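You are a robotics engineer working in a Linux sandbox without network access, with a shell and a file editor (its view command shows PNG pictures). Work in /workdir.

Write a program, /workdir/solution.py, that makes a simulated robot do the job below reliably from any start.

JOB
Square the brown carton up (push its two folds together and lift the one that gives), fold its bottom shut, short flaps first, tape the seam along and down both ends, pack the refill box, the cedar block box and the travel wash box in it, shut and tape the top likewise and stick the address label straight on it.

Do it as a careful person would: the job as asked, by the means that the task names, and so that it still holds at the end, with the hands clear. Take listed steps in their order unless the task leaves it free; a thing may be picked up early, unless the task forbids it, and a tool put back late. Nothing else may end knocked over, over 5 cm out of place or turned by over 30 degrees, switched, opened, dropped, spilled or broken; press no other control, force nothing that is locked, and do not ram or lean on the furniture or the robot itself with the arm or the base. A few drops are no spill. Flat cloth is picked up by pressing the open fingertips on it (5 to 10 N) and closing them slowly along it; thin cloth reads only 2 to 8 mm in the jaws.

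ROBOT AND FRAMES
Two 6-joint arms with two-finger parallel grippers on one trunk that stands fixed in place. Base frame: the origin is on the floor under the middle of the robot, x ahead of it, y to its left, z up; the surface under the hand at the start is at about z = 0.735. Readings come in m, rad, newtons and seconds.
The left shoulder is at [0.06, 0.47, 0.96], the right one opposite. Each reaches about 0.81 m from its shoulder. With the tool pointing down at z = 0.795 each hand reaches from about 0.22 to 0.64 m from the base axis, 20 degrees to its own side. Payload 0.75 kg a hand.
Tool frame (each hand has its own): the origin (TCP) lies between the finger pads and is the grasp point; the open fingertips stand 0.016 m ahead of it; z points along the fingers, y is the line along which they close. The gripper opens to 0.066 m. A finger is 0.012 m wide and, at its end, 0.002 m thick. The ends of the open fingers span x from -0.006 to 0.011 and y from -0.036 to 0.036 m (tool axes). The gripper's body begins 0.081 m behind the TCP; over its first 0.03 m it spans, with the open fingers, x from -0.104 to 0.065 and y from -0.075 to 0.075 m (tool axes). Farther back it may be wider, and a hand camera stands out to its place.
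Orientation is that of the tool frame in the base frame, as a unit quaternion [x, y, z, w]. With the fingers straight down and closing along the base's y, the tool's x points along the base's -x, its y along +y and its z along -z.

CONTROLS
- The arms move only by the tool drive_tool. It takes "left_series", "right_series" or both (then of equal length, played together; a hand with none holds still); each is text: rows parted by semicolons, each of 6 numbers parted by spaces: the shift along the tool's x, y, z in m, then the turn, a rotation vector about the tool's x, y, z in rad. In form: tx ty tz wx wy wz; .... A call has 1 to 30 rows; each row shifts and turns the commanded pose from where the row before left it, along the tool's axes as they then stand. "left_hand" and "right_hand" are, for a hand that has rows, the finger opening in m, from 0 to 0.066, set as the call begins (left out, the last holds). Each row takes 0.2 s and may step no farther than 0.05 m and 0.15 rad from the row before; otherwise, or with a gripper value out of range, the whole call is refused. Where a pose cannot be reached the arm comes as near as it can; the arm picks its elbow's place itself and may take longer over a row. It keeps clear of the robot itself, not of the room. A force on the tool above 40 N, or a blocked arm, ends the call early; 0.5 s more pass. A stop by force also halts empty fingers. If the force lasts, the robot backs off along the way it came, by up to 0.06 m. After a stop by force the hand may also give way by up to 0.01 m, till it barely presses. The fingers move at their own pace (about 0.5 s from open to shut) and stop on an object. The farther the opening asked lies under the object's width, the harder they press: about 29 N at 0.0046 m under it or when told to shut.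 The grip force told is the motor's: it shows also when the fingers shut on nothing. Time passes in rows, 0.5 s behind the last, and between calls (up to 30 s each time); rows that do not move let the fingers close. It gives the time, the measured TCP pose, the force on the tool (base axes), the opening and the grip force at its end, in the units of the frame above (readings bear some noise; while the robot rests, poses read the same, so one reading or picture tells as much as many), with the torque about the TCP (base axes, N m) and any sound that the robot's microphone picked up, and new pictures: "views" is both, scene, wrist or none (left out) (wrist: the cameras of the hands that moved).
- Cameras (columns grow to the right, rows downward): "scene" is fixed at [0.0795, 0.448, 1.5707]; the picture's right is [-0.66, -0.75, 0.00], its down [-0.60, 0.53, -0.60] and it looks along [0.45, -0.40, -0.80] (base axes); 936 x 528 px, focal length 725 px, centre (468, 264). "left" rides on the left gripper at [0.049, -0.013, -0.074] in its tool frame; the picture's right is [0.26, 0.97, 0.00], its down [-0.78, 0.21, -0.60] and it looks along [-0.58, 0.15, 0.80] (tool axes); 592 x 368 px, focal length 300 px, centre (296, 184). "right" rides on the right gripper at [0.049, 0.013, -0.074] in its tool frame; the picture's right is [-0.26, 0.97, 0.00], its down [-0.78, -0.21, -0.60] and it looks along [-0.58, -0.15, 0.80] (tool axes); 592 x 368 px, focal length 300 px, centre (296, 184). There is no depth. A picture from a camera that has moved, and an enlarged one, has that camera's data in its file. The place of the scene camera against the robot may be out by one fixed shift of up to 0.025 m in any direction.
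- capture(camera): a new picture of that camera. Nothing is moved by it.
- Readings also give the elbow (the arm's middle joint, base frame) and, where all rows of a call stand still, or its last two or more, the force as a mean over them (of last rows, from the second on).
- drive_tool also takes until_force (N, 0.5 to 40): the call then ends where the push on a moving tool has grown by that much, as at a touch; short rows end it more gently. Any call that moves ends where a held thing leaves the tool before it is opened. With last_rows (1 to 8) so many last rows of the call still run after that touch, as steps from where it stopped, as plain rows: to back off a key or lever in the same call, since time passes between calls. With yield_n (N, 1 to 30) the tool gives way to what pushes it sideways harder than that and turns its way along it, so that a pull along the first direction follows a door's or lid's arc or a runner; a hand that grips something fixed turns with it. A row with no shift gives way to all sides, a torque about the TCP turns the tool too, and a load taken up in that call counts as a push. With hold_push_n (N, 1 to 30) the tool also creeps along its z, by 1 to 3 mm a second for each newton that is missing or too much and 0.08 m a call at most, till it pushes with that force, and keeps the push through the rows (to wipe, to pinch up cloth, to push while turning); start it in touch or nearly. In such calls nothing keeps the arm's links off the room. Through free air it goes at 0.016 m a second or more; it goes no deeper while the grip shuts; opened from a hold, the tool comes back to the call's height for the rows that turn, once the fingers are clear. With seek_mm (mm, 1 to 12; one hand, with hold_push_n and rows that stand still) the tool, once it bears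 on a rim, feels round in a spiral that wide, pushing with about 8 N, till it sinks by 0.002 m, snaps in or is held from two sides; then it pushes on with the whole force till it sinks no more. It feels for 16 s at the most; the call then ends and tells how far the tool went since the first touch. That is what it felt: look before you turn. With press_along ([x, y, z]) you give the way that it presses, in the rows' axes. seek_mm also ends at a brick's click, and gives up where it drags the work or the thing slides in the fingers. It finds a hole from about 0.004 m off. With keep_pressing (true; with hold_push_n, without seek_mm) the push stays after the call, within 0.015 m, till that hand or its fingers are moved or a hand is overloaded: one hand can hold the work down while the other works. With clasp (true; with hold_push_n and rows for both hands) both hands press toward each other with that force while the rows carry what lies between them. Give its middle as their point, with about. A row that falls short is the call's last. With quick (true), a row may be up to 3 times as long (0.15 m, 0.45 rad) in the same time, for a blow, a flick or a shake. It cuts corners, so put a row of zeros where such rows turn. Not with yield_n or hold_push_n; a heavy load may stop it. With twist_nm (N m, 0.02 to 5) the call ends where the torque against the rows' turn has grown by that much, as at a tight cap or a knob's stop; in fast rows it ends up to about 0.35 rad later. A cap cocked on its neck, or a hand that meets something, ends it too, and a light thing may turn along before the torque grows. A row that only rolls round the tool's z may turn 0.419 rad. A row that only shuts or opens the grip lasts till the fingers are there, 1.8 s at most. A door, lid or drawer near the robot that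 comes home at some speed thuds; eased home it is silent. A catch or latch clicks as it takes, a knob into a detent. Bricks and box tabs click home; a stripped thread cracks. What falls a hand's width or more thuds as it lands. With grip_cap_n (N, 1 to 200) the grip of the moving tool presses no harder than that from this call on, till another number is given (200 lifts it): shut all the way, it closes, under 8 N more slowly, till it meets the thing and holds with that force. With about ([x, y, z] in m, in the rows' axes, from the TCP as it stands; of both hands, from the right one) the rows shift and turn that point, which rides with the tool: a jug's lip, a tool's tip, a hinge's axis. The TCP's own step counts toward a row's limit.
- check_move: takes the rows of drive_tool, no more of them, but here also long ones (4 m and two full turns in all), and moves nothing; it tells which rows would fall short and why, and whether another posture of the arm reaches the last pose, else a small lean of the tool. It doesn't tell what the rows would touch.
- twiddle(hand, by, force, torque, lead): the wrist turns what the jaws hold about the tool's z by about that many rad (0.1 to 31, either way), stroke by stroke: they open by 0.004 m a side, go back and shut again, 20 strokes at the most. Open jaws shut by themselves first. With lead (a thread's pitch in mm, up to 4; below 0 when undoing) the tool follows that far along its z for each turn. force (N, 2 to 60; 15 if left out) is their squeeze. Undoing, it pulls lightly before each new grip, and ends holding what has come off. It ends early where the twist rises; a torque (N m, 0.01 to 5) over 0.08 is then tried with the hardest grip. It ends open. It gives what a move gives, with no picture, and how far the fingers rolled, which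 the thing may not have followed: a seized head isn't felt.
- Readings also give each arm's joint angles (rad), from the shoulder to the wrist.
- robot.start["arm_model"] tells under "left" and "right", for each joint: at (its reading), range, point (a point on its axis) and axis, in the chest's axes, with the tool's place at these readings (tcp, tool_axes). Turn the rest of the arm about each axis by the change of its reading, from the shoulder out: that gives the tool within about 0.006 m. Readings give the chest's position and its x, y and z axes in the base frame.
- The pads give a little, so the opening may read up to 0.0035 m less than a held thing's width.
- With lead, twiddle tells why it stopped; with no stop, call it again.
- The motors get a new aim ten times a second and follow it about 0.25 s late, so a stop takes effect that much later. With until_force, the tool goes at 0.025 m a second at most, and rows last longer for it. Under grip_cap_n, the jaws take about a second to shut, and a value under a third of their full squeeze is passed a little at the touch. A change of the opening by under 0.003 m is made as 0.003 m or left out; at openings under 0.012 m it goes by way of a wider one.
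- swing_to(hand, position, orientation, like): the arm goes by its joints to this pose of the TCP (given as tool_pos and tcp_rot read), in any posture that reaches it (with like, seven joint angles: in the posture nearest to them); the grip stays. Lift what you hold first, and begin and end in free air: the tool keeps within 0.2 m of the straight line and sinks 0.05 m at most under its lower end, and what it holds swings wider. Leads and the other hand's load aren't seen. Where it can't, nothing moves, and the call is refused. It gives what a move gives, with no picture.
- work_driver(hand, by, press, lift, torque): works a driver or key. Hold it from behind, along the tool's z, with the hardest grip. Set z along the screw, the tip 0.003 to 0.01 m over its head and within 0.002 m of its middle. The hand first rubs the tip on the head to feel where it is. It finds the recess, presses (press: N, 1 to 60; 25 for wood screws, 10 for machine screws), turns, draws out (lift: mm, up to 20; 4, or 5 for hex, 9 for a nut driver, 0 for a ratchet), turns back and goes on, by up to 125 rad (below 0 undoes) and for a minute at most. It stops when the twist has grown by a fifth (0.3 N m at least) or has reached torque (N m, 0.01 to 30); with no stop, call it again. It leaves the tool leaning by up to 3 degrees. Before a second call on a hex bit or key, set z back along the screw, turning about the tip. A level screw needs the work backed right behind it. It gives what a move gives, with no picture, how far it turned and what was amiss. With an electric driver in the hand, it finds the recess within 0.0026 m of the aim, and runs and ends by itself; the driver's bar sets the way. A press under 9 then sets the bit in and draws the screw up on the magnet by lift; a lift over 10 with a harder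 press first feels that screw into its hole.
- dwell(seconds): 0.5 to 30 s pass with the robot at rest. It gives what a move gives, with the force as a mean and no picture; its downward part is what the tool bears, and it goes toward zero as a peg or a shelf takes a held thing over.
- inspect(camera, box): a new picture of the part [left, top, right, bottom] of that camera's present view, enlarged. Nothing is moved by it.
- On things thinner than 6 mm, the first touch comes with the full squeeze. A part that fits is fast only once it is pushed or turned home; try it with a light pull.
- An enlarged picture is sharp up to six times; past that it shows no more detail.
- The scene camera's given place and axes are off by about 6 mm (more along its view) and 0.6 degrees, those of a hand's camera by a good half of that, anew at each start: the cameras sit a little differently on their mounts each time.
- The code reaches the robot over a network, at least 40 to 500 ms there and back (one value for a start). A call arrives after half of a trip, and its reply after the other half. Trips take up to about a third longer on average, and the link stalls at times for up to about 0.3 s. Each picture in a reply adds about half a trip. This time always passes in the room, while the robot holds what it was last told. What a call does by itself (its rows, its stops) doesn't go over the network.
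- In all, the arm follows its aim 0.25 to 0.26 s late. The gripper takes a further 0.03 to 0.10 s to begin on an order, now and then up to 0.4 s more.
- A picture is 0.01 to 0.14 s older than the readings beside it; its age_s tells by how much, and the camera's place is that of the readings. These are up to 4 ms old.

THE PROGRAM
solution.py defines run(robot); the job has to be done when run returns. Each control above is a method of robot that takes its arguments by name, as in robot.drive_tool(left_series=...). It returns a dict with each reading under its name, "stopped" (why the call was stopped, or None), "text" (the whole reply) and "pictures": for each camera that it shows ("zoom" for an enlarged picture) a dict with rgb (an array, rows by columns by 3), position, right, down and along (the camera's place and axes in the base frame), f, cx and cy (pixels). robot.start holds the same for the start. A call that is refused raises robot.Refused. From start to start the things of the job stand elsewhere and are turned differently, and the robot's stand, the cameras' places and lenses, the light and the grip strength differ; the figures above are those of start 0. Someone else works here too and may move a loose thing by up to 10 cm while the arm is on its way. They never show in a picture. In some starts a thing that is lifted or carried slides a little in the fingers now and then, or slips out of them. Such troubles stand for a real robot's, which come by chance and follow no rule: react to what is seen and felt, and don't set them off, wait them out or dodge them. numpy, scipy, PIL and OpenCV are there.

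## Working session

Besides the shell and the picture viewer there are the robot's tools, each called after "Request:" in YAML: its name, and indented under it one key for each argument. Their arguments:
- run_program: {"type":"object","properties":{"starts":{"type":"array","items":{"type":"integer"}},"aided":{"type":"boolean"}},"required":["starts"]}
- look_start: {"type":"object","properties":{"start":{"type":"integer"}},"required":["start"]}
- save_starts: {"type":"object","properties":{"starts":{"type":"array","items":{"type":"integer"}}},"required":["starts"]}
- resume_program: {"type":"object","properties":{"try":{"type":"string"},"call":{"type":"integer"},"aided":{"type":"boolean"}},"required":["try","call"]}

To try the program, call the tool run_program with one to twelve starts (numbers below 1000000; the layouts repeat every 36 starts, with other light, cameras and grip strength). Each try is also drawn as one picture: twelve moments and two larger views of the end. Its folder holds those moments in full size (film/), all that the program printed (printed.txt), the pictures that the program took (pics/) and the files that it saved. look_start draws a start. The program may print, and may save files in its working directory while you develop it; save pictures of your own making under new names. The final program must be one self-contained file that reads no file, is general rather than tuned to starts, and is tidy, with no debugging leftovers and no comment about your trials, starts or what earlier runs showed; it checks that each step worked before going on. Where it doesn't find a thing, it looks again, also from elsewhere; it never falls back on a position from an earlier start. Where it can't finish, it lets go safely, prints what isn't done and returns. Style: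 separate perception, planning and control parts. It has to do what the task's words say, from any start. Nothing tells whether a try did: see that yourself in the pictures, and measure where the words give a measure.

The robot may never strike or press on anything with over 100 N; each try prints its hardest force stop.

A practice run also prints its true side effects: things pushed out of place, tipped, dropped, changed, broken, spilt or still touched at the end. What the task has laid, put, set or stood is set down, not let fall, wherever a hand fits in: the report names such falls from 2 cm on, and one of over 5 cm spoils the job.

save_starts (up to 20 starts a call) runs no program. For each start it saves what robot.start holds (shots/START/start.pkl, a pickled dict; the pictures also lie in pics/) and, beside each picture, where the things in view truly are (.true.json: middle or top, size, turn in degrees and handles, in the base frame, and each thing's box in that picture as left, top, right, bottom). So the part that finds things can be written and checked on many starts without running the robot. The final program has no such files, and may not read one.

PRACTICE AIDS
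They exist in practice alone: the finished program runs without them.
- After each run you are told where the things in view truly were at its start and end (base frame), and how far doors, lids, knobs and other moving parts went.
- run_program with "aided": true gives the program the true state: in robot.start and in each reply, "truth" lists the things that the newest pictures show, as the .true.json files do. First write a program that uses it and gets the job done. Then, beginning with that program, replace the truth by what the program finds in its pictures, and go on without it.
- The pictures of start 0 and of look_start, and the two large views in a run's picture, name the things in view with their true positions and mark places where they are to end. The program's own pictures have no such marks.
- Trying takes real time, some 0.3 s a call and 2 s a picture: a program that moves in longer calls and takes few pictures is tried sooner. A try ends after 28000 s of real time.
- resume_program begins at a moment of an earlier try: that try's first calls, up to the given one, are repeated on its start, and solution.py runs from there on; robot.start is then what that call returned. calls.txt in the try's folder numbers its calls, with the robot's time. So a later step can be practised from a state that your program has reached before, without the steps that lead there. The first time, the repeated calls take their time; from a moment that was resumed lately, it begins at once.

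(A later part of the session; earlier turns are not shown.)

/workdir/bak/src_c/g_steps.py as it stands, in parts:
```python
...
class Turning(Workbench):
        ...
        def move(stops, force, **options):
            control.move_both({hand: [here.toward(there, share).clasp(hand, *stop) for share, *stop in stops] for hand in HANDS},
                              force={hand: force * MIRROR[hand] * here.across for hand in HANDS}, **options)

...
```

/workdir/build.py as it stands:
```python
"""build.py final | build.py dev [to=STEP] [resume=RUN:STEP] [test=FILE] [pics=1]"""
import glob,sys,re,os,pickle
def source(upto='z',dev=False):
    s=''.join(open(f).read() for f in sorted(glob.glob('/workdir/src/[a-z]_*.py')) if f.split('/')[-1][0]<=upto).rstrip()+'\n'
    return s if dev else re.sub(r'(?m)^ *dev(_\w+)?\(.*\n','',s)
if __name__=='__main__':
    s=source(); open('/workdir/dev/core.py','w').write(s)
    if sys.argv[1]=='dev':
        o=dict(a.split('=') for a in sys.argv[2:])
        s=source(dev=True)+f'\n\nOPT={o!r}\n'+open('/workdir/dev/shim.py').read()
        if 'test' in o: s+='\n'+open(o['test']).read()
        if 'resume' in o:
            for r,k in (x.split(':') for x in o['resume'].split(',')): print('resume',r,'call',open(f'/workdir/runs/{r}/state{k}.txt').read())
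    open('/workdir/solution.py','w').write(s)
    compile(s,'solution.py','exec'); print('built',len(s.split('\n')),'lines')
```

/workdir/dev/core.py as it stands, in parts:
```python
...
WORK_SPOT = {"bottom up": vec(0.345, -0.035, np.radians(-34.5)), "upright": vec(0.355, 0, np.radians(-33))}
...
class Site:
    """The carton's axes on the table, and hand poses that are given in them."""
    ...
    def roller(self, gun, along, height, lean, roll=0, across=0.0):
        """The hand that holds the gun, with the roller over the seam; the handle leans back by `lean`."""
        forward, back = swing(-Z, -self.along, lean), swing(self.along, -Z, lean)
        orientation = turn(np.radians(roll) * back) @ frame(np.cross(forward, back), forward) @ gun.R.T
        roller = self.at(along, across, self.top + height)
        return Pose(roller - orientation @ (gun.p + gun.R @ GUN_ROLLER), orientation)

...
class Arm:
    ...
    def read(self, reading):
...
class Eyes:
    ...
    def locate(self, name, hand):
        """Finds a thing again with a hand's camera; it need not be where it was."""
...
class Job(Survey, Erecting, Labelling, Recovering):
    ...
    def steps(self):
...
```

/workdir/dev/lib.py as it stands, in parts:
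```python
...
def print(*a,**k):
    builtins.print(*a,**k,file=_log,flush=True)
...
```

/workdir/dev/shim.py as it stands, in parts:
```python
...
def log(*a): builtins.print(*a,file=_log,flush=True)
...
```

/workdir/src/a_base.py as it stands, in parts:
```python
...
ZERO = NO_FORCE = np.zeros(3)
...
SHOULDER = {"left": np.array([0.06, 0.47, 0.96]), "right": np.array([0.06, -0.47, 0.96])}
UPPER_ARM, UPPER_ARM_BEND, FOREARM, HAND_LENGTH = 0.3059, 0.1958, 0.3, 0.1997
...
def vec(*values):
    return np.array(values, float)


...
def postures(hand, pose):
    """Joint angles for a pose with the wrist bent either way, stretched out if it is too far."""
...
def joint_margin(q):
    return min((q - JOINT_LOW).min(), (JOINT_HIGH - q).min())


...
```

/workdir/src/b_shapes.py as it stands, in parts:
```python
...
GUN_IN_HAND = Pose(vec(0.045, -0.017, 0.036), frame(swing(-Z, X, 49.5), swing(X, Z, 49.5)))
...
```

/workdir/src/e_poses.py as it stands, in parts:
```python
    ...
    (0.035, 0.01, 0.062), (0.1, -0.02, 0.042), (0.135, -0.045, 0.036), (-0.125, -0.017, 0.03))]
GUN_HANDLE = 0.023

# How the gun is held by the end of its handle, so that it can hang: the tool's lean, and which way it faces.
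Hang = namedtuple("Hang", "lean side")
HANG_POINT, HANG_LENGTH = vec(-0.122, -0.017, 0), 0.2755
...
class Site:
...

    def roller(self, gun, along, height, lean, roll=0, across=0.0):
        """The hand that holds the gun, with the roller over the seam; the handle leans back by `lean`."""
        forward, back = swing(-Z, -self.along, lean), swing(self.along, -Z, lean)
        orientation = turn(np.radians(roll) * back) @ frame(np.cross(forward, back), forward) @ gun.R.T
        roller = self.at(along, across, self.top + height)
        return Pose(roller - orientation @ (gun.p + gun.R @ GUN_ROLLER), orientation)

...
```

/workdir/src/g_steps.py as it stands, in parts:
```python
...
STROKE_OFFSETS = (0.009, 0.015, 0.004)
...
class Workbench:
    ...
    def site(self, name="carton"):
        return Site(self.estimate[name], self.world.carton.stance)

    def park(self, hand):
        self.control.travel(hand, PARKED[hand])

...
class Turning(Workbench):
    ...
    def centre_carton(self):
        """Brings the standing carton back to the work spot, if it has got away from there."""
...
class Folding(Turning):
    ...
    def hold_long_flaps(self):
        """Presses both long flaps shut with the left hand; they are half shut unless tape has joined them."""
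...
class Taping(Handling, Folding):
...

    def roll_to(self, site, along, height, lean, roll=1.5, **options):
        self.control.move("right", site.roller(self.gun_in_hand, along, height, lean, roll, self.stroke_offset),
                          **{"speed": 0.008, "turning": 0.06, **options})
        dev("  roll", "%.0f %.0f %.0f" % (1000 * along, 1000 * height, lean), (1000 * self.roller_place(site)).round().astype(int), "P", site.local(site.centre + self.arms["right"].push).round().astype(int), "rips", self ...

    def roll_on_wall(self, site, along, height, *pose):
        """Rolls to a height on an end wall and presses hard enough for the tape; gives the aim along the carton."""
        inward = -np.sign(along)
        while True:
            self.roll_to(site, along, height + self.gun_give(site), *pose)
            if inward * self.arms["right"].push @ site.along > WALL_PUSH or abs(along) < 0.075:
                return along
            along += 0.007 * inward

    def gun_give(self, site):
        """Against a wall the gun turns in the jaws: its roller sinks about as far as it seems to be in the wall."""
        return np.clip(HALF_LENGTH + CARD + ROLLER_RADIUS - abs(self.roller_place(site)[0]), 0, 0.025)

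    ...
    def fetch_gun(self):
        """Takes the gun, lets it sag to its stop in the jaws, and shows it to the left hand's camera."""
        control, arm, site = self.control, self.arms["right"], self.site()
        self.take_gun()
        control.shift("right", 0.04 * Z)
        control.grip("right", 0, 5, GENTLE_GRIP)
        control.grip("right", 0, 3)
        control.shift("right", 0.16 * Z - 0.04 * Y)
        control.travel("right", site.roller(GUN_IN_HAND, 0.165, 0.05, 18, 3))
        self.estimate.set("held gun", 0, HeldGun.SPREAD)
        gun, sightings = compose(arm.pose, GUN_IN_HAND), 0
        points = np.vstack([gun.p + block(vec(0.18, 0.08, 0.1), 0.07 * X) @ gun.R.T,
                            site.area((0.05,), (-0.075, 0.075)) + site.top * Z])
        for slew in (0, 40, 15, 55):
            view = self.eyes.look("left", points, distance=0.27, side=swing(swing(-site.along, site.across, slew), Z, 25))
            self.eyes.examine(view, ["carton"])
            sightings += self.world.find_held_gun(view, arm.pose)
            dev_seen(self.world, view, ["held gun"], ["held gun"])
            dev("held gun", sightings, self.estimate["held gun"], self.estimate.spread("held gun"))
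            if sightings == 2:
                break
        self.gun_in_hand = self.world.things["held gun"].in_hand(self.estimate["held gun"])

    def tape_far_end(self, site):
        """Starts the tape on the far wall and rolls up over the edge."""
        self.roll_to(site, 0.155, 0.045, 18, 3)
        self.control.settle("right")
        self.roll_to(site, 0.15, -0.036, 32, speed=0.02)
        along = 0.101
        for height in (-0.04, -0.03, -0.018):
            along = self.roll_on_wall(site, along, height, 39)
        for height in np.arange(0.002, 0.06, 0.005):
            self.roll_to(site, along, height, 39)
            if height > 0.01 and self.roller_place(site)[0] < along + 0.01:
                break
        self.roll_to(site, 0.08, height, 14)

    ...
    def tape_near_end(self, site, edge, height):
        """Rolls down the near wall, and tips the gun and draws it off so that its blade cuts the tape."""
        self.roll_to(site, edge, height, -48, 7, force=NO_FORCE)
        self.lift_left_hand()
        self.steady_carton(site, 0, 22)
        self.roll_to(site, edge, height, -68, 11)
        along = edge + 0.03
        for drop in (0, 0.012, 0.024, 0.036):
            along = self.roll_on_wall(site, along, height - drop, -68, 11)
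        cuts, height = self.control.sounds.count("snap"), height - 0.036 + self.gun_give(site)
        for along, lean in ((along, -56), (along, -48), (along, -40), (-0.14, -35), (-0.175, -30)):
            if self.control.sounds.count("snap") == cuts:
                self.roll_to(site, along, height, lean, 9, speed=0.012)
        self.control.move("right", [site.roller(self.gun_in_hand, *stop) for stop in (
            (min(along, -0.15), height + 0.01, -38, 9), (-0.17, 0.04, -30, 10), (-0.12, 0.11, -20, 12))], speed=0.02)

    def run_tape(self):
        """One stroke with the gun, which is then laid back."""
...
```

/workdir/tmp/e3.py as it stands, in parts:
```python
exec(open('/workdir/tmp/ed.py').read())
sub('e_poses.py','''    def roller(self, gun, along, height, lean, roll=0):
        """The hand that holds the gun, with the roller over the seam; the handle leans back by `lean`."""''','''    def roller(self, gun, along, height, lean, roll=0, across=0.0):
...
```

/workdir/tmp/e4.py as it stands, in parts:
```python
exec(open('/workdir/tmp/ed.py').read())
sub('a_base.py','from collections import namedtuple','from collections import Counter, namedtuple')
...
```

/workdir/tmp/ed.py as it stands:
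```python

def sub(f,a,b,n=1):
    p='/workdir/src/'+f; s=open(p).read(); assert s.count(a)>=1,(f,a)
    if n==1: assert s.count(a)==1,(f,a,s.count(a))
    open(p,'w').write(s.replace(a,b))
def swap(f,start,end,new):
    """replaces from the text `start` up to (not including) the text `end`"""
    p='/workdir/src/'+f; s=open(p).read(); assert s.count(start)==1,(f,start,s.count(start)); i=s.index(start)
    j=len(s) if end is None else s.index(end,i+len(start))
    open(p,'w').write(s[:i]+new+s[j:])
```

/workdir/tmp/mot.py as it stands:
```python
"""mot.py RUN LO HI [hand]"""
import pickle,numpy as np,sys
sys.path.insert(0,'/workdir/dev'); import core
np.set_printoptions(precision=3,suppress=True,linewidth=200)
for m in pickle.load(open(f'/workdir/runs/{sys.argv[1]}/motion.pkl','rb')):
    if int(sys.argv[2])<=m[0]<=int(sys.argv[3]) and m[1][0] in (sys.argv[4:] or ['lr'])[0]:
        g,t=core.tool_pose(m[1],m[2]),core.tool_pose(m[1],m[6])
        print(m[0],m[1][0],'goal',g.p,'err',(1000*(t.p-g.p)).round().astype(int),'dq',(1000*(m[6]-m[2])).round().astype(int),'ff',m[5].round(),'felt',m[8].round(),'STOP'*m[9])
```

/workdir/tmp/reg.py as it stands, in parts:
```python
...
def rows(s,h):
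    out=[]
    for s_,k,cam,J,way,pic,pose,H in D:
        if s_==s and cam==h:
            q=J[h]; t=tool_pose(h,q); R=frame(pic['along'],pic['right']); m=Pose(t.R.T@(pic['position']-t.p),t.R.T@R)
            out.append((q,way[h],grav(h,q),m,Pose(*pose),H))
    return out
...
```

```bash
cd /workdir && for r in 095_start222 096_start232; do echo $r; grep -E " roll |taped|snap| tape |held gun [0-9]" runs/$r/log.txt | sed -e 's/ rips / r/' -e 's/ | gam/ g/' -e 's/   roll / /' | head -52 | cut -c1-135; done
```

```text
095_start222
646 held gun 1 [1.8 -0.6 -0.3 4.3 -34.9 -0.9] [2.3 1.9 2.2 18.2 8.9 29.8] 
649 held gun 2 [-1.0 -1.4 0.0 5.8 -33.9 5.1] [1.2 1.7 1.7 17.3 8.0 17.2] 
664 155 45 18 [156 10 38] P [1 1 2] r0 w 21.8 23 g 18 roll 3 tilt 93 roller (159 7 38) c(-2 0 -1)  
667 150 -36 32 [154 8 -34] P [0 0 0] r0 w 21.8 23 g 32 roll 2 tilt 92 roller (156 4 -34) c(-2 0 -1)  
669 101 -40 39 [116 10 -43] P [-3 -3 2] r0 w 22.1 22 g 35 roll 3 tilt 93 roller (124 6 -50) c(-3 -0 -1)  
671 94 -31 39 [114 9 -35] P [-4 -1 0] r0 w 22.3 23 g 35 roll 4 tilt 93 roller (124 5 -44) c(-3 -0 -1)  
673 87 -29 39 [110 9 -31] P [-4 -1 0] r1 w 22.7 23 g 33 roll 4 tilt 93 roller (124 5 -44) c(-3 -0 -1)  
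675 87 -15 39 [104 8 -19] P [-3 -2 1] r1 w 23.3 23 g 32 roll 3 tilt 93 roller (122 4 -36) c(-3 -0 -1)  
677 80 -9 39 [102 9 -12] P [-4 -3 1] r2 w 23.5 23 g 30 roll 3 tilt 94 roller (123 1 -32) c(-3 -0 -1)  
679 73 -7 39 [100 8 -10] P [-5 -2 0] r2 w 23.7 23 g 30 roll 3 tilt 94 roller (122 1 -30) c(-3 -0 -1)  
681 73 7 39 [100 8 0] P [-5 -4 2] r3 w 23.7 23 g 29 roll 3 tilt 94 roller (124 -1 -21) c(-3 -0 -1)  
683 73 2 39 [100 8 -1] P [-5 -3 1] r4 w 23.7 23 g 29 roll 3 tilt 94 roller (124 -1 -22) c(-3 -0 -1)  
685 73 7 39 [100 8 2] P [-5 -3 1] r4 w 23.7 23 g 29 roll 3 tilt 94 roller (123 1 -20) c(-3 -0 -1)  
687 73 12 39 [100 9 6] P [-5 -5 2] r4 w 23.7 23 g 29 roll 3 tilt 94 roller (124 0 -15) c(-3 -0 -1)  
689 73 17 39 [100 9 12] P [-5 -4 1] r4 w 23.7 23 g 29 roll 3 tilt 94 roller (124 0 -9) c(-3 -0 -1)  
691 73 22 39 [98 9 20] P [-5 -3 0] r4 w 23.9 23 g 29 roll 2 tilt 94 roller (120 -0 1) c(-3 -0 -1)  
693 73 27 39 [75 10 31] P [-1 -2 0] r4 w 23.3 22 g 33 roll 2 tilt 94 roller (88 5 14) c(-3 -0 -1)  
695 80 27 14 [79 9 27] P [0 0 -1] r4 w 22.1 23 g 12 roll 2 tilt 92 roller (90 5 22) c(-3 -0 -1)  
697 80 9 14 [80 11 14] P [0 -1 0] r4 w 21.8 23 g 13 roll 2 tilt 92 roller (86 7 10) c(-3 -0 -1)  
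699 80 11 13 [82 7 10] P [0 0 -5] r5 w 21.8 23 g 13 roll -0 tilt 90 roller (84 -4 9) c(-3 -0 -1)  
701 80 7 13 [81 7 9] P [0 1 -6] r5 w 21.8 23 g 14 roll -0 tilt 90 roller (81 -4 9) c(-3 -0 -1)  
703 70 6 13 [74 6 9] P [-1 1 -7] r6 w 21.8 23 g 13 roll -1 tilt 90 roller (74 -7 8) c(-3 -0 -1)  
705 58 6 13 [62 7 9] P [-1 1 -7] r6 w 21.8 22 g 13 roll -1 tilt 90 roller (62 -6 8) c(-3 -0 -1)  
707 45 6 13 [49 6 9] P [-1 1 -7] r7 w 21.8 23 g 14 roll -0 tilt 90 roller (47 -6 10) c(-3 -0 -1)  
718 20 5 5 [23 6 8] P [-1 1 -7] r8 w 21.8 23 g 7 roll -1 tilt 89 roller (19 -7 10) c(-3 -0 -1)  
720 -5 5 -5 [-2 5 9] P [0 -3 -1] r9 w 21.8 23 g -3 roll 0 tilt 89 roller (-4 -5 9) c(-3 -0 -1)  
722 -30 6 -15 [-26 5 9] P [-1 0 -4] r10 w 21.6 22 g -14 roll -1 tilt 89 roller (-24 -6 9) c(-3 -0 -1)  
724 -55 6 -25 [-51 5 7] P [-1 -2 -3] r11 w 21.6 22 g -25 roll -1 tilt 89 roller (-46 -5 9) c(-3 -0 -1)  
726 -75 4 -33 [-70 5 6] P [-1 -3 -3] r12 w 21.8 23 g -34 roll -2 tilt 89 roller (-63 -7 9) c(-3 -0 -1)  
728 -83 3 -33 [-76 6 5] P [-1 -1 -5] r12 w 21.8 23 g -35 roll -1 tilt 88 roller (-68 -4 9) c(-3 -0 -1)  
730 -91 3 -33 [-86 6 5] P [-1 -1 -5] r13 w 21.8 23 g -35 roll -1 tilt 88 roller (-77 -4 9) c(-3 -0 -1)  
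732 -99 3 -33 [-92 8 5] P [-1 -1 -5] r13 w 21.8 23 g -35 roll -1 tilt 88 roller (-83 -2 9) c(-3 -0 -1)  
734 -107 3 -33 [-101 7 5] P [-1 -1 -6] r14 w 21.8 23 g -35 roll -1 tilt 88 roller (-92 -3 9) c(-3 -0 -1)  
736 -115 3 -33 [-108 7 5] P [-1 -1 -3] r14 w 21.8 23 g -35 roll -1 tilt 88 roller (-100 -3 9) c(-3 -0 -1)  
738 -123 3 -33 [-119 6 5] P [-1 0 -4] r14 w 21.8 22 g -34 roll -2 tilt 88 roller (-112 -5 8) c(-3 -0 0)  
740 -131 3 -33 [-136 1 -8] P [0 0 1] r14 w 21.8 23 g -31 roll -2 tilt 88 roller (-137 -8 -9) c(-3 -0 0)  
742 -139 -12 -48 [-141 5 -15] P [0 0 4] r14 w 21.6 23 g -47 roll 5 tilt 93 roller (-139 -1 -14) c(-3 -0 0)  
751 -139 -12 -68 [-138 5 -14] P [-1 1 3] r14 w 21.6 22 g -67 roll 9 tilt 92 roller (-136 -1 -13) c(-3 -0 0)  
753 -109 -12 -68 [-116 4 -20] P [2 0 3] r14 w 23.3 23 g -59 roll 6 tilt 95 roller (-127 -16 -40) c(-3 -0 0)  
755 -102 -4 -68 [-115 4 -12] P [2 1 3] r14 w 23.3 23 g -58 roll 4 tilt 96 roller (-128 -24 -35) c(-3 -0 0)  
757 -95 -2 -68 [-113 3 -10] P [3 2 3] r14 w 23.5 23 g -57 roll 4 tilt 96 roller (-129 -25 -34) c(-3 -0 0)  
759 -88 -1 -68 [-112 3 -8] P [5 1 3] r14 w 23.9 23 g -57 roll 5 tilt 97 roller (-127 -24 -34) c(-3 -0 0)  
761 -88 -11 -68 [-111 3 -16] P [4 2 3] r14 w 24.1 23 g -56 roll 4 tilt 97 roller (-126 -26 -43) c(-3 -0 0)  
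763 -88 -22 -68 [-111 4 -27] P [4 1 3] r14 w 24.1 23 g -57 roll 5 tilt 97 roller (-126 -24 -52) c(-3 -0 0)  
765 -88 -34 -68 [-110 3 -38] P [4 2 3] r14 w 24.1 23 g -56 roll 5 tilt 97 roller (-127 -25 -65) c(-3 -0 0)  
767 -88 -34 -56 [-104 2 -41] P [3 2 2] r14 w 24.4 24 g -44 roll 1 tilt 96 roller (-130 -28 -64) c(-3 -0 0)  
   !! 768 heard: snap
769 -88 -34 -48 [-105 2 -43] P [3 1 3] r14 w 24.4 23 g -36 roll 1 tilt 95 roller (-131 -28 -61) c(-3 -0 0)  
771 tape 14 1 C[0.312, -0.075, 0.802] y147 t90 btf=90 ftf=90 ltf=92 rbf=90 rtf=92
792 taped 80 63.4 -9 -9 -9 -231 -221 -154 -55 23 76 118 156 -9 182 -9 169 -9 161 
799 taped 89.2 92 196 200 198 199 200 197 197 197 191 192 191 0 -9 -2 -9 -3 -9 
806 taped 80 70.2 -9 -9 -232 -233 -194 -83 16 72 110 151 177 -9 169 -9 156 -9 -9 
096_start232
934 held gun 0 [0.0 0.0 0.0 0.0 0.0 0.0] [5.0 2.0 4.0 25.0 100.0 35.0] 
937 held gun 1 [0.1 -0.3 -0.7 3.1 17.6 -5.7] [1.4 1.8 2.1 23.8 20.9 28.2] 
940 held gun 1 [0.1 -0.3 -0.7 3.0 17.7 -5.7] [1.4 1.8 2.1 23.8 20.9 28.2] 
943 held gun 2 [-0.0 -0.5 -0.6 4.1 19.1 -7.7] [1.2 1.7 2.0 23.7 19.5 24.7] 
958 155 45 18 [158 9 42] P [0 -1 2] r0 w 21.7 26 g 17 roll 2 tilt 92 roller (159 10 40) c(-1 3 -0)  
961 150 -36 32 [150 9 -37] P [0 -1 1] r0 w 21.7 26 g 31 roll 1 tilt 91 roller (151 11 -40) c(-1 3 -0)  
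963 101 -40 39 [119 10 -45] P [-3 0 2] r1 w 22.1 27 g 34 roll 2 tilt 91 roller (124 11 -54) c(-1 3 -0)  
965 94 -34 39 [117 8 -44] P [-4 0 0] r1 w 22.3 27 g 33 roll 2 tilt 91 roller (126 8 -56) c(-1 3 -0)  
967 94 -22 39 [116 9 -30] P [-4 3 -1] r1 w 22.3 27 g 33 roll 1 tilt 91 roller (126 9 -42) c(-1 3 -0)  
969 94 -9 39 [116 9 -18] P [-4 0 0] r1 w 22.3 27 g 33 roll 1 tilt 91 roller (125 8 -29) c(-1 3 -0)  
971 87 -9 39 [114 10 -14] P [-5 2 -1] r2 w 22.5 27 g 32 roll 2 tilt 91 roller (125 9 -28) c(-1 3 -0)  
973 87 2 39 [112 9 -7] P [-5 1 0] r2 w 22.6 27 g 32 roll 2 tilt 91 roller (124 10 -22) c(-1 3 -0)  
975 87 7 39 [112 9 -2] P [-5 1 -1] r3 w 22.6 28 g 32 roll 2 tilt 91 roller (125 9 -19) c(-1 3 -0)  
977 87 12 39 [112 9 3] P [-5 1 -1] r3 w 22.6 27 g 32 roll 2 tilt 91 roller (125 9 -14) c(-1 3 -0)  
979 87 17 39 [112 9 8] P [-5 0 0] r3 w 22.8 27 g 31 roll 2 tilt 91 roller (126 10 -10) c(-1 3 -0)  
981 87 22 39 [108 9 18] P [-4 1 -2] r3 w 22.8 27 g 32 roll 1 tilt 91 roller (120 7 2) c(-1 3 -0)  
983 87 27 39 [88 8 24] P [0 1 0] r3 w 21.9 26 g 37 roll 0 tilt 90 roller (87 8 17) c(-1 3 -0)  
985 80 27 14 [80 9 22] P [0 0 -2] r3 w 21.7 27 g 13 roll 1 tilt 91 roller (84 12 19) c(-1 3 -0)  
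987 80 9 14 [78 15 13] P [0 0 -5] r4 w 21.7 27 g 14 roll 1 tilt 91 roller (78 13 9) c(-1 3 -0)  
989 80 10 13 [81 12 10] P [0 -1 -9] r4 w 21.9 27 g 14 roll 1 tilt 91 roller (77 11 9) c(-1 3 -0)  
991 80 7 13 [82 12 9] P [-1 -1 -8] r4 w 22.1 27 g 15 roll 1 tilt 91 roller (75 10 9) c(-1 3 -0)  
993 70 6 13 [77 11 9] P [-1 -2 -7] r5 w 22.1 27 g 15 roll 1 tilt 91 roller (70 10 10) c(-1 3 -0)  
995 58 6 13 [64 9 9] P [-1 0 -9] r5 w 22.1 27 g 15 roll 0 tilt 90 roller (57 6 9) c(-1 3 -0)  
997 45 6 13 [51 10 9] P [-1 -1 -8] r6 w 22.1 27 g 15 roll 0 tilt 90 roller (44 7 9) c(-1 3 -0)  
1008 20 6 5 [23 7 9] P [-1 4 -11] r7 w 22.1 27 g 7 roll 1 tilt 90 roller (16 7 10) c(-1 3 -0)  
1010 -5 6 -5 [1 12 11] P [0 -3 -5] r8 w 21.9 27 g -4 roll -0 tilt 90 roller (-4 6 9) c(-1 3 -0)  
1012 -30 8 -15 [-23 9 10] P [-1 0 -5] r9 w 21.7 27 g -16 roll -0 tilt 90 roller (-22 7 9) c(-1 3 -0)  
1014 -55 7 -25 [-50 10 9] P [-1 -2 -6] r10 w 21.7 27 g -27 roll 0 tilt 90 roller (-45 8 10) c(-1 3 -0)  
1016 -75 6 -33 [-70 9 7] P [-1 1 -6] r11 w 21.9 27 g -35 roll -0 tilt 90 roller (-63 6 9) c(-1 3 -0)  
1018 -83 4 -33 [-77 9 7] P [-2 3 -7] r11 w 21.9 27 g -36 roll -0 tilt 90 roller (-70 7 9) c(-1 3 -0)  
1020 -91 4 -33 [-84 10 7] P [-1 1 -6] r12 w 22.1 27 g -36 roll -0 tilt 90 roller (-76 7 9) c(-1 3 -0)  
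1022 -99 4 -33 [-93 9 7] P [-2 1 -6] r12 w 22.1 27 g -36 roll -0 tilt 90 roller (-85 6 8) c(-1 3 -0)  
1024 -107 4 -33 [-101 9 6] P [-2 3 -6] r13 w 22.1 28 g -36 roll -0 tilt 90 roller (-92 6 10) c(-1 3 -0)  
1026 -115 4 -33 [-105 8 5] P [1 -9 -1] r13 w 22.2 26 g -37 roll 0 tilt 90 roller (-96 7 9) c(-1 3 -0)  
1028 -123 4 -33 [-110 7 4] P [-1 -2 -5] r13 w 22.3 27 g -39 roll -0 tilt 90 roller (-95 4 10) c(-1 3 -0)  
1030 -131 4 -33 [-117 2 3] P [0 -4 -4] r13 w 22.6 27 g -39 roll 0 tilt 91 roller (-101 1 9) c(-1 3 -0)  
1032 -139 4 -33 [-120 1 2] P [0 -6 -3] r13 w 22.6 27 g -39 roll 1 tilt 91 roller (-103 0 9) c(-1 3 -0)  
1034 -147 4 -33 [-124 -4 0] P [0 -3 -6] r13 w 22.9 27 g -41 roll 1 tilt 91 roller (-105 -5 9) c(-1 3 -0)  
1036 -155 -11 -48 [-134 -12 -25] P [1 -3 5] r13 w 22.1 28 g -47 roll 5 tilt 92 roller (-138 -14 -29) c(-1 3 0)  
1045 -155 -11 -68 [-125 -19 -3] P [0 2 3] r13 w 21.9 27 g -64 roll 10 tilt 93 roller (-128 -23 -8) c(-1 3 0)  
1047 -125 -11 -68 [-125 -9 -11] P [4 -1 3] r13 w 22.1 27 g -65 roll 11 tilt 93 roller (-128 -12 -17) c(-1 3 0)  
1049 -118 -10 -68 [-124 -6 -14] P [5 -4 5] r13 w 22.2 27 g -64 roll 11 tilt 93 roller (-128 -11 -22) c(-1 3 0)  
1051 -118 -21 -68 [-123 -2 -7] P [3 -2 4] r13 w 22.3 27 g -63 roll 10 tilt 94 roller (-127 -8 -19) c(-1 3 0)  
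1053 -111 -20 -68 [-122 -1 -15] P [5 -4 5] r13 w 22.5 27 g -62 roll 10 tilt 94 roller (-128 -7 -26) c(-1 3 0)  
1055 -111 -31 -68 [-121 3 -7] P [3 -2 4] r13 w 22.5 27 g -61 roll 11 tilt 95 roller (-127 -3 -18) c(-1 3 0)  
1057 -104 -31 -68 [-121 3 -12] P [4 -2 5] r13 w 22.5 27 g -61 roll 10 tilt 95 roller (-128 -3 -24) c(-1 3 0)  
1059 -97 -31 -68 [-121 6 -27] P [4 2 1] r13 w 22.6 27 g -61 roll 11 tilt 94 roller (-129 1 -40) c(-1 3 0)  
1061 -90 -30 -68 [-115 3 -43] P [5 0 3] r14 w 23.6 27 g -60 roll 11 tilt 94 roller (-128 -2 -61) c(-1 3 0)  
1063 -90 -37 -68 [-115 3 -44] P [5 1 2] r14 w 23.6 27 g -60 roll 11 tilt 95 roller (-128 -2 -62) c(-1 3 0)  
1065 -90 -37 -56 [-110 3 -47] P [4 0 2] r14 w 23.7 27 g -48 roll 7 tilt 95 roller (-125 -4 -63) c(-1 3 0)  
   !! 1066 heard: snap
1067 -90 -37 -48 [-108 2 -48] P [2 4 1] r14 w 23.7 27 g -40 roll 7 tilt 95 roller (-127 -3 -62) c(-1 3 0)  
```

```bash
cd /workdir && sed -n '/def work_spot/,/^class Folding/p' src/g_steps.py; cat tmp/ld.py; python3 tmp/strokes.py 095 096; python3 tmp/mot.py 096_start232 1022 1050 2>&1 | cut -c1-200 | grep -v left | head -30
```

```text
    def work_spot(self):
        return Site(WORK_SPOT[self.world.carton.stance], self.world.carton.stance)

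    def off_spot(self):
        return np.linalg.norm(vec(1, 1, 0.15) * (self.work_spot().state - self.site().state))

    def site_on_spot(self):
        if self.off_spot() > 0.025:
            raise Failed("the carton is no longer on the work spot")
        return self.site()

    def centre_carton(self):
        """Brings the standing carton back to the work spot, if it has got away from there."""
        for _ in range(4):
            if self.off_spot() < 0.012:
                return
            there = self.work_spot()
            dev("centre", there.state - self.site().state)
            if self.flap_angle(1) < 15:
                self.draw_by_flap(there)
            else:
                self.carry_between_hands(there)
            self.estimate.set("carton", np.r_[there.state, self.estimate["carton"][3:]],
                              np.r_[0.01, 0.01, 0.08, 0.04, self.estimate.spread("carton")[4:]])
            self.eyes.locate("carton", "left")
        raise Failed("the carton could not be brought back to the work spot")

    def draw_by_flap(self, there):
        """Slides the carton by its upright back flap."""
        control, arm = self.control, self.arms["left"]

        def pinch(site):
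            shear = self.estimate["carton"][3]
            return site.flap_pinch(site.at(HALF_WIDTH * np.cos(shear), HALF_WIDTH + CARD / 2, site.long_hinge), 90, 15)

        self.approach("left", "carton", lambda: backed_off(pinch(self.site()), 0.07), grip=0.05)
        here = self.site()
        control.move("left", pinch(here), speed=0.02)
        control.grip("left", 0)
        control.move("left", [shifted(pinch(here.toward(there, share)), lift * Z)
                              for share, lift in ((0, 0.003), (0.5, 0.003), (1, 0.003), (1, 0))], speed=0.008, turning=0.05)
        control.settle("left")
        control.grip("left", 0.04)
        control.move("left", backed_off(arm.aim, 0.08))

    def carry_between_hands(self, there):
        height = there.top - 0.025
        here = self.clasp_carton(height)
        self.move_clasp(here, there, [(0, height + 0.006, 0, 0), (1, height + 0.006, 0, 0), (1, height, 0, 0)], 8, speed=0.008)
        self.release_clasp(here, there, height, 0)


class Folding(Turning):
import sys,json,pickle,glob; sys.path.insert(0,'/workdir'); import build
OPT={}
exec(build.source(dev=True)); exec(open('/workdir/dev/shim.py').read())
from PIL import Image
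def job_of(run,k): return Un(open(f'/workdir/runs/{run}/state{k}.pkl','rb')).load()
def view_of(st,path):
    job,pics=st[0],st[3]; cam=path.split('_')[-1][:-4]; j=json.load(open(path[:-3]+'json')); j=j.get('camera',j) if isinstance(j.get('camera'),dict) else j
    p=dict(j,rgb=np.array(Image.open(path).convert('RGB')))
    joints={h:postures(h,PARKED[h])[0] for h in HANDS}
    if cam in HANDS:
        s=pickle.load(open('/workdir/shots/0/start.pkl','rb')); t=Pose(vec(*s[cam+'_tool_pos']),Rotation.from_quat(s[cam+'_tcp_rot']).as_matrix()); q=s['pictures'][cam]
        M=Pose(t.R.T@(vec(*q['position'])-t.p),t.R.T@frame(vec(*q['along']),vec(*q['right'])))
        R=frame(vec(*p['along']),vec(*p['right']))@M.R.T; joints[cam]=postures(cam,Pose(vec(*p['position'])-R@M.p,R))[0]
    return job.world.view(p,cam if cam in HANDS else 'scene',joints,{h:0.066 for h in HANDS})
222  771 2[-1.0 -1.4 0.0 5.8 -33.9 5.1]         far 73 4 | top z 10 5 P-5.1 10 | near [-139  -12] [ -88 -110    3  -38] 0 snap [(-88, -34, -48)] ###########.#.#.#
232 1069 2[-0.0 -0.5 -0.6 4.1 19.1 -7.7]        far 87 3 | top z 10 6 P-7.1 10 | near [-155  -11] [ -90 -115    3  -44] 1 snap [(-90, -37, -48)] #################
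1023 r goal [0.218 0.13  1.058] err [ 5 -2  2] dq [ -9   5 -16   2  12 -12] ff [-0. -0. -7.] felt [ 0. -8.  2.] 
1025 r goal [0.212 0.135 1.058] err [ 7 -4  0] dq [-10 -49  98  -2 -29  23] ff [-0. -0. -7.] felt [ 0. -2.  4.] 
1027 r goal [0.206 0.136 1.056] err [ 8 -3  1] dq [-12 -10  19  -4  -3  -3] ff [-0. -0. -7.] felt [ 2. -5.  4.] 
1029 r goal [0.2   0.136 1.055] err [ 6 -3  1] dq [ -9 -26  47   0 -13   4] ff [-0. -0. -7.] felt [ 1. -2.  5.] 
1031 r goal [0.195 0.137 1.053] err [ 8 -3  3] dq [-13 -37  64   0 -22   6] ff [-0. -0. -7.] felt [ 2. -1.  6.] 
1033 r goal [0.189 0.137 1.051] err [ 6 -3  2] dq [ -8 -24  44  -7 -10   2] ff [-0. -0. -7.] felt [ 2. -4.  6.] 
1035 r goal [0.141 0.151 1.009] err [-1 -1 -8] dq [ -1 -25  69  17 -13  18] ff [0. 0. 0.] felt [ 0. -1. -3.] 
1037 l goal [0.406 0.032 0.878] err [-1  2 -4] dq [  3  -1   9 -17  -4  12] ff [0. 0. 0.] felt [-6.  5.  0.] 
1038 l goal [0.407 0.032 0.903] err [ 2  1 -3] dq [  2   7 -13 -23   2  22] ff [0. 0. 0.] felt [ 2. -2. -3.] 
1039 l goal [ 0.366 -0.012  0.894] err [-1 -1 -3] dq [ 10   2  -6 -28  -6  23] ff [0. 0. 0.] felt [ 1. -2. -0.] 
1040 l goal [ 0.366 -0.012  0.894] err [-2  0  0] dq [ 4  0 -3 -7  4 14] ff [0. 0. 0.] felt [ 1. -1. -1.] 
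1041 l goal [ 0.366 -0.012  0.894] err [0 0 1] dq [-2  1 -5  4  4  1] ff [0. 0. 0.] felt [ 1. -1. -1.] 
1042 l goal [ 0.366 -0.012  0.878] err [2 0 0] dq [-3  0  2  7 -8 -5] ff [0. 0. 0.] felt [ 2. -1.  2.] 
1043 l goal [ 0.366 -0.012  0.878] err [-1  3 -5] dq [ -5  -1  25  13 -10 -15] ff [ -0.  -0. -22.] felt [ 3. -4. 17.] 
1044 r goal [0.106 0.152 0.959] err [-5  0 18] dq [  7 -44  11  23  -1  -2] ff [0. 0. 0.] felt [ 0. -3. -4.] 
1046 r goal [0.122 0.156 0.961] err [-18   2   5] dq [ 26 -48  68  21 -15  24] ff [0. 0. 0.] felt [-5.  5. -5.] 
1048 r goal [0.126 0.157 0.962] err [-19   2   1] dq [ 29 -63 112  21 -24  47] ff [0. 0. 0.] felt [-6. 10. -6.] 
1050 r goal [0.126 0.157 0.951] err [-13   1  23] dq [ 19 -78  67  21 -14  34] ff [0. 0. 0.] felt [-3.  4. -4.] 
```

```bash
cd /workdir && cat > tmp/r2.py <<'EOF'
exec(open('/workdir/tmp/ld.py').read())
def wd(p): return np.linalg.norm(p.p-HAND_LENGTH*p.R[:,2]-SHOULDER['right'])
for st in WORK_SPOT:
  for d in (ZERO,vec(0,-0.015,0),vec(0,0,np.radians(5)),vec(0.015,0,0)):
    s=Site(WORK_SPOT[st]+d,st); print(st,d)
    for name,args in (('far',(0.15,-0.036,32)),('farw',(0.09,-0.03,39)),('top0',(0.08,0.009,13)),('topm',(-0.03,0.009,-15)),('tope',(-0.13,0.005,-33)),('edge',(-0.14,-0.01,-48)),('near0',(-0.14,-0.01,-68)),('near1',(-0.09,-0.04,-68)),('cut',(-0.09,-0.04,-48)),('cut2',(-0.175,-0.04,-30))):
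        if d.any() and name not in ('farw','tope','near0'): continue
        print('  ',name.ljust(6),' '.join('r%d: %3.0f/%3.0f'%(r,1000*wd(s.roller(GUN_IN_HAND,*args,r,0.009)),100*joint_margin(postures('right',s.roller(GUN_IN_HAND,*args,r,0.009))[0])) for r in (1.5,6,11,16,21)), s.roller(GUN_IN_HAND,*args,11,0.009).p.round(3))
EOF
python3 tmp/r2.py
```

```text
bottom up [0. 0. 0.]
   far    r1: 578/ 55 r6: 552/ 66 r11: 523/ 77 r16: 494/ 85 r21: 465/ 91 [ 0.568 -0.21   1.057]
   farw   r1: 553/ 64 r6: 527/ 73 r11: 497/ 83 r16: 466/ 90 r21: 435/ 97 [ 0.533 -0.186  1.045]
   top0   r1: 545/ 93 r6: 519/103 r11: 488/113 r16: 457/122 r21: 426/129 [ 0.464 -0.139  1.137]
   topm   r1: 533/102 r6: 505/113 r11: 474/123 r16: 443/132 r21: 411/126 [ 0.295 -0.023  1.152]
   tope   r1: 584/ 65 r6: 558/ 79 r11: 528/ 91 r16: 497/100 r21: 467/109 [0.163 0.068 1.132]
   edge   r1: 603/ 34 r6: 577/ 55 r11: 548/ 69 r16: 518/ 79 r21: 487/ 88 [0.118 0.099 1.091]
   near0  r1: 625/  8 r6: 600/ 21 r11: 571/ 41 r16: 540/ 53 r21: 510/ 63 [0.08  0.125 1.039]
   near1  r1: 583/ 30 r6: 557/ 43 r11: 527/ 54 r16: 496/ 63 r21: 465/ 71 [0.121 0.097 1.009]
   cut    r1: 561/ 60 r6: 534/ 70 r11: 504/ 80 r16: 473/ 89 r21: 442/ 96 [0.159 0.071 1.061]
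   cut2   r1: 582/ 59 r6: 556/ 72 r11: 527/ 83 r16: 497/ 92 r21: 467/ 99 [0.134 0.088 1.091]
bottom up [ 0.    -0.015  0.   ]
   farw   r1: 549/ 65 r6: 523/ 75 r11: 493/ 84 r16: 463/ 91 r21: 433/ 97 [ 0.533 -0.201  1.045]
   tope   r1: 571/ 73 r6: 545/ 85 r11: 515/ 96 r16: 485/105 r21: 454/113 [0.163 0.053 1.132]
   near0  r1: 611/  9 r6: 586/ 33 r11: 557/ 48 r16: 527/ 59 r21: 496/ 68 [0.08  0.11  1.039]
bottom up [0.     0.     0.0873]
   farw   r1: 580/ 49 r6: 554/ 61 r11: 525/ 72 r16: 496/ 80 r21: 466/ 87 [ 0.545 -0.169  1.045]
   tope   r1: 561/ 79 r6: 534/ 90 r11: 504/101 r16: 473/110 r21: 441/118 [0.155 0.052 1.132]
   near0  r1: 592/ 29 r6: 566/ 44 r11: 536/ 56 r16: 505/ 66 r21: 474/ 75 [0.067 0.102 1.039]
bottom up [0.015 0.    0.   ]
   farw   r1: 567/ 57 r6: 540/ 68 r11: 510/ 77 r16: 480/ 86 r21: 449/ 92 [ 0.548 -0.186  1.045]
   tope   r1: 583/ 65 r6: 557/ 79 r11: 527/ 91 r16: 496/101 r21: 465/109 [0.178 0.068 1.132]
   near0  r1: 622/  8 r6: 596/ 25 r11: 566/ 43 r16: 536/ 55 r21: 505/ 65 [0.095 0.125 1.039]
upright [0. 0. 0.]
   far    r1: 582/ 39 r6: 556/ 51 r11: 527/ 61 r16: 498/ 68 r21: 469/ 74 [ 0.582 -0.169  0.985]
   farw   r1: 560/ 47 r6: 533/ 57 r11: 503/ 65 r16: 473/ 72 r21: 443/ 77 [ 0.546 -0.146  0.973]
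   top0   r1: 535/ 82 r6: 507/ 91 r11: 476/100 r16: 445/107 r21: 414/113 [ 0.477 -0.101  1.065]
   topm   r1: 519/ 92 r6: 490/101 r11: 458/110 r16: 426/118 r21: 394/119 [0.305 0.011 1.08 ]
   tope   r1: 575/ 57 r6: 548/ 69 r11: 517/ 79 r16: 487/ 88 r21: 456/ 95 [0.17  0.098 1.06 ]
   edge   r1: 602/ 23 r6: 575/ 43 r11: 545/ 56 r16: 515/ 65 r21: 484/ 73 [0.124 0.128 1.019]
   near0  r1: 635/ -4 r6: 609/ -4 r11: 579/ 24 r16: 549/ 37 r21: 518/ 46 [0.086 0.153 0.967]
   near1  r1: 597/  7 r6: 571/ 24 r11: 541/ 35 r16: 510/ 45 r21: 479/ 52 [0.127 0.126 0.937]
   cut    r1: 564/ 45 r6: 537/ 55 r11: 506/ 65 r16: 475/ 72 r21: 444/ 78 [0.166 0.101 0.989]
   cut2   r1: 577/ 49 r6: 551/ 60 r11: 521/ 70 r16: 491/ 78 r21: 462/ 84 [0.141 0.118 1.019]
upright [ 0.    -0.015  0.   ]
   farw   r1: 555/ 49 r6: 528/ 59 r11: 498/ 67 r16: 469/ 73 r21: 439/ 78 [ 0.546 -0.161  0.973]
   tope   r1: 561/ 64 r6: 534/ 75 r11: 504/ 85 r16: 473/ 93 r21: 442/100 [0.17  0.083 1.06 ]
   near0  r1: 620/ -4 r6: 594/ 14 r11: 565/ 31 r16: 534/ 42 r21: 504/ 51 [0.086 0.138 0.967]
upright [0.     0.     0.0873]
   farw   r1: 588/ 31 r6: 562/ 44 r11: 533/ 55 r16: 504/ 62 r21: 475/ 68 [ 0.558 -0.129  0.973]
   tope   r1: 550/ 70 r6: 523/ 80 r11: 491/ 89 r16: 460/ 97 r21: 428/104 [0.162 0.082 1.06 ]
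   near0  r1: 600/  9 r6: 573/ 28 r11: 543/ 40 r16: 512/ 50 r21: 481/ 58 [0.073 0.129 0.967]
upright [0.015 0.    0.   ]
   farw   r1: 573/ 40 r6: 547/ 51 r11: 517/ 60 r16: 487/ 68 r21: 457/ 73 [ 0.561 -0.146  0.973]
   tope   r1: 575/ 57 r6: 547/ 69 r11: 517/ 80 r16: 486/ 88 r21: 454/ 95 [0.185 0.098 1.06 ]
   near0  r1: 632/ -4 r6: 605/ -1 r11: 575/ 26 r16: 545/ 38 r21: 514/ 48 [0.101 0.153 0.967]
```

```bash
cd /workdir && cat > tmp/e5.py <<'EOF'
exec(open('/workdir/tmp/ed.py').read())
sub('e_poses.py','''    def roller(self, gun, along, height, lean, roll=0, across=0.0):
        """The hand that holds the gun, with the roller over the seam; the handle leans back by `lean`."""
''','''    def roller(self, gun, along, height, lean, across=0.0):
        """The hand that holds the gun, with the roller over the seam; the handle leans back by `lean`."""
        roll = np.interp(lean, *GUN_ROLL_BY_LEAN)
''')
sub('e_poses.py','''GUN_HANDLE = 0.023
''','''GUN_HANDLE = 0.023
# The working gun is tipped toward the right shoulder: that saves reach, and its push keeps it on its stop in the jaws.
GUN_ROLL_BY_LEAN = (-68, -33, 5), (15, 7, 4)
''')
sub('g_steps.py','''    def roll_to(self, site, along, height, lean, roll=1.5, **options):
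        self.control.move("right", site.roller(self.gun_in_hand, along, height, lean, roll, self.stroke_offset),''','''    def roll_to(self, site, along, height, lean, **options):
        self.control.move("right", site.roller(self.gun_in_hand, along, height, lean, self.stroke_offset),''')
sub('g_steps.py','along, height, *pose):','along, height, lean):')
sub('g_steps.py','self.gun_give(site), *pose)','self.gun_give(site), lean)')
sub('g_steps.py','0.165, 0.05, 18, 3))','0.165, 0.05, 18))')
sub('g_steps.py','0.155, 0.045, 18, 3)','0.155, 0.045, 18)')
sub('g_steps.py','edge, height, -48, 7, force','edge, height, -48, force')
sub('g_steps.py','-68, 11)','-68)',0)
sub('g_steps.py','height, lean, 9, speed=0.012','height, lean, speed=0.012')
sub('g_steps.py','''(min(along, -0.15), height + 0.01, -38, 9), (-0.17, 0.04, -30, 10), (-0.12, 0.11, -20, 12))]''','''(min(along, -0.15), height + 0.01, -38), (-0.17, 0.04, -30), (-0.12, 0.11, -20))]''')
EOF
python3 tmp/e5.py; grep -n "\.roller(" src/*.py | cut -c1-140
cat > tmp/t_roll.py <<'EOF'
def test(job,steps):
    def stroke(rolls,off):
        def f():
            global GUN_ROLL_BY_LEAN,STROKE_OFFSETS
            GUN_ROLL_BY_LEAN=(-68,-33,5),rolls; STROKE_OFFSETS=(off,); log('PARAM',rolls,off)
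            job.centre_carton(); job.fetch_gun(); job.hold_long_flaps(); job.run_tape(); job.park('right'); job.eyes.locate('carton','left')
        return ('stroke',f)
    return steps[:12]+[stroke((15,7,4),0.007),stroke((19,10,7),0.007),stroke((15,7,4),0.014),stroke((23,14,10),0.003)]
EOF
cat > tmp/lat.py <<'EOF'
import sys,re,glob,numpy as np
for d in sorted(sum((glob.glob('/workdir/runs/'+a+'*') for a in sys.argv[1:]),[])):
    print(d[-12:]); rows=[]
    for l in open(d+'/log.txt'):
        if l.startswith('PARAM') or 'TROUBLE' in l: print(l.strip()[:150])
        if re.match(r'\d+ held \[',l): rows=[]
        m=re.match(r'(\d+) +roll (-?\d+) (-?\d+) (-?\d+) \[(.*?)\] P \[(.*?)\] rips (\d+) w (\S+) (\d+).*roll (\S+) tilt (\d+) roller \((.*?)\)(?: c\((.*?)\))?',l)
        if m: rows.append([*map(int,m.group(2,3,4)),*map(int,m.group(5).split()),*map(int,m.group(6).split()),int(m.group(7)),float(m.group(8)),int(m.group(9)),int(m.group(10)),int(m.group(11)),*map(int,m.group(12).split()),int(m.group(13).split()[1]) if m.group(13) else 0])
        if re.match(r'(\d+) tape (\d+) (\d+)',l) and rows:
            r=np.array(rows); far=r[r[:,2]==39]; top=r[(r[:,2]<=13)&(r[:,2]>=-33)&(r[:,0]>-110)]; near=r[r[:,2]==-68]; f=lambda a:' '.join('%d'%v for v in a)
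            lat=lambda a:f(a[:,15]-a[:,17])
            print('  g%d'%r[0,11],'free',lat(r[1:2]),'far',lat(far[[0,2,-3]]),'r%d'%far[-1,9],'| top',lat(top[[0,2,4,6,8,-1]]),'roll',f(top[[2,-1],12]),'r%d'%(top[-1,9]-far[-1,9]),'| near',lat(near),'z',f(near[:,16]),'roll',f(near[[0,-1],12]),'aim',f(near[[0,-1],0]),'r',f(near[:,9]-top[-1,9]))
EOF
python3 tmp/lat.py 095 096; python3 build.py dev resume=095_start222:11,092_start221:11 gun=1 test=tmp/t_roll.py
```

```text
src/g_steps.py:631:        self.control.move("right", site.roller(self.gun_in_hand, along, height, lean, self.stroke_offset),
src/g_steps.py:672:        control.travel("right", site.roller(GUN_IN_HAND, 0.165, 0.05, 18))
src/g_steps.py:732:        self.control.move("right", [site.roller(self.gun_in_hand, *stop) for stop in (
095_start222
  g23 free 4 far 6 5 0 r4 | top -4 -7 -6 -5 -5 -3 roll -1 -1 r10 | near -1 -16 -24 -25 -24 -26 -24 -25 z -13 -40 -35 -34 -34 -43 -52 -65 roll 9 5 aim -139 -88 r 0 0 0 0 0 0 0 0
096_start232
  g26 free 8 far 8 6 7 r3 | top 8 7 4 3 5 3 roll 1 0 r10 | near -26 -15 -14 -11 -10 -6 -6 -2 -5 -5 z -8 -17 -22 -19 -26 -18 -24 -40 -61 -62 roll 10 11 aim -155 -90 r 0 0 0 0 0 0 0 0 1 1
resume 095_start222 call 816
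resume 092_start221 call 765
built 3127 lines
```

Request:
resume_program:
  try: "095_start222"
  call: 816
  aided: true

```text
start 222: the program ran to its end; ended at 2119 s after 772 calls; force stops 0; side effects: none; picture: runs/097_start222/film.png
truly, at the start (base frame, m): brown carton middle [0.354, 0.109, 0.737], turned -103.0 degrees; refill box middle [0.293, 0.401, 0.755], turned -87.0 degrees; brown carton inside top [0.296, 0.123, 0.813], turned -103.0 degrees; cedar block box middle [0.543, 0.263, 0.75], turned 95.0 degrees; travel wash box middle [0.43, 0.377, 0.752], turned 159.0 degrees; address label middle [0.509, -0.293, 0.81], turned -91.0 degrees; brown carton back wall middle [0.319, -0.037, 0.746], turned to 178.0 degrees (shut 90.0, open 0.0); brown carton back bottom flap middle [0.218, -0.013, 0.746], turned to 0.0 degrees (shut 90.0, open 0.0); brown carton front bottom flap middle [0.252, 0.133, 0.737], turned to 0.0 degrees (shut 90.0, open 0.0); brown carton left wall middle [0.362, 0.144, 0.743], turned to 2.0 degrees (shut 90.0, open 0.0); brown carton left bottom flap middle [0.264, 0.166, 0.743], turned to 0.0 degrees (shut 90.0, open 0.0); brown carton back top flap middle [0.42, -0.06, 0.746], turned to 0.0 degrees (shut 90.0, open 0.0); brown carton front top flap middle [0.455, 0.086, 0.737], turned to 0.0 degrees (shut 90.0, open 0.0); brown carton left top flap middle [0.459, 0.121, 0.743], turned to 0.0 degrees (shut 90.0, open 0.0)
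truly, at the end (base frame, m): brown carton middle [0.325, -0.076, 0.802], turned 148.0 degrees; address label middle [0.509, -0.293, 0.81], turned -91.0 degrees; brown carton back top flap middle [0.38, 0.025, 0.868], turned to 90.2 degrees (shut 90.0, open 0.0); brown carton right top flap middle [0.301, 0.031, 0.863], turned to 91.9 degrees (shut 90.0, open 0.0); brown carton front top flap middle [0.345, -0.044, 0.868], turned to 90.4 degrees (shut 90.0, open 0.0); brown carton left top flap middle [0.424, -0.05, 0.863], turned to 92.4 degrees (shut 90.0, open 0.0); brown carton back wall middle [0.401, 0.058, 0.802], turned to 92.5 degrees (shut 90.0, open 0.0); brown carton right wall middle [0.268, 0.05, 0.802], turned to 87.5 degrees (shut 90.0, open 0.0); brown carton left wall middle [0.457, -0.068, 0.802], turned to 87.5 degrees (shut 90.0, open 0.0); red tape gun middle [0.334, -0.408, 0.764], turned -88.0 degrees; carton leaflet middle [0.732, -0.048, 0.868], turned -90.0 degrees
truly, parts that move: brown carton back wall turns from 90 (shut) to 0 (open) degrees: 178 at the start, 92.4 to 178 on the way, 92.5 at the end; brown carton back bottom flap turns from 90 (shut) to 0 (open) degrees: 0 at the start, 0 to 90.1 on the way, 90 at the end; brown carton front bottom flap turns from 90 (shut) to 0 (open) degrees: 0 at the start, 0 to 90.1 on the way, 90 at the end; brown carton left wall turns from 90 (shut) to 0 (open) degrees: 2 at the start, 2 to 87.6 on the way, 87.5 at the end; brown carton left bottom flap turns from 90 (shut) to 0 (open) degrees: 0 at the start, 0 to 89.8 on the way, 89.7 at the end; brown carton back top flap turns from 90 (shut) to 0 (open) degrees: 0 at the start, 0 to 90.4 on the way, 90.2 at the end; brown carton front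 top flap turns from 90 (shut) to 0 (open) degrees: 0 at the start, 0 to 90.4 on the way, 90.4 at the end; brown carton left top flap turns from 90 (shut) to 0 (open) degrees: 0 at the start, 0 to 92.4 on the way, 92.4 at the end
TROUBLE step 12 call 846 the long flaps did not go down together
TROUBLE step 12 call 901 the long flaps did not go down together
ALL DONE
```

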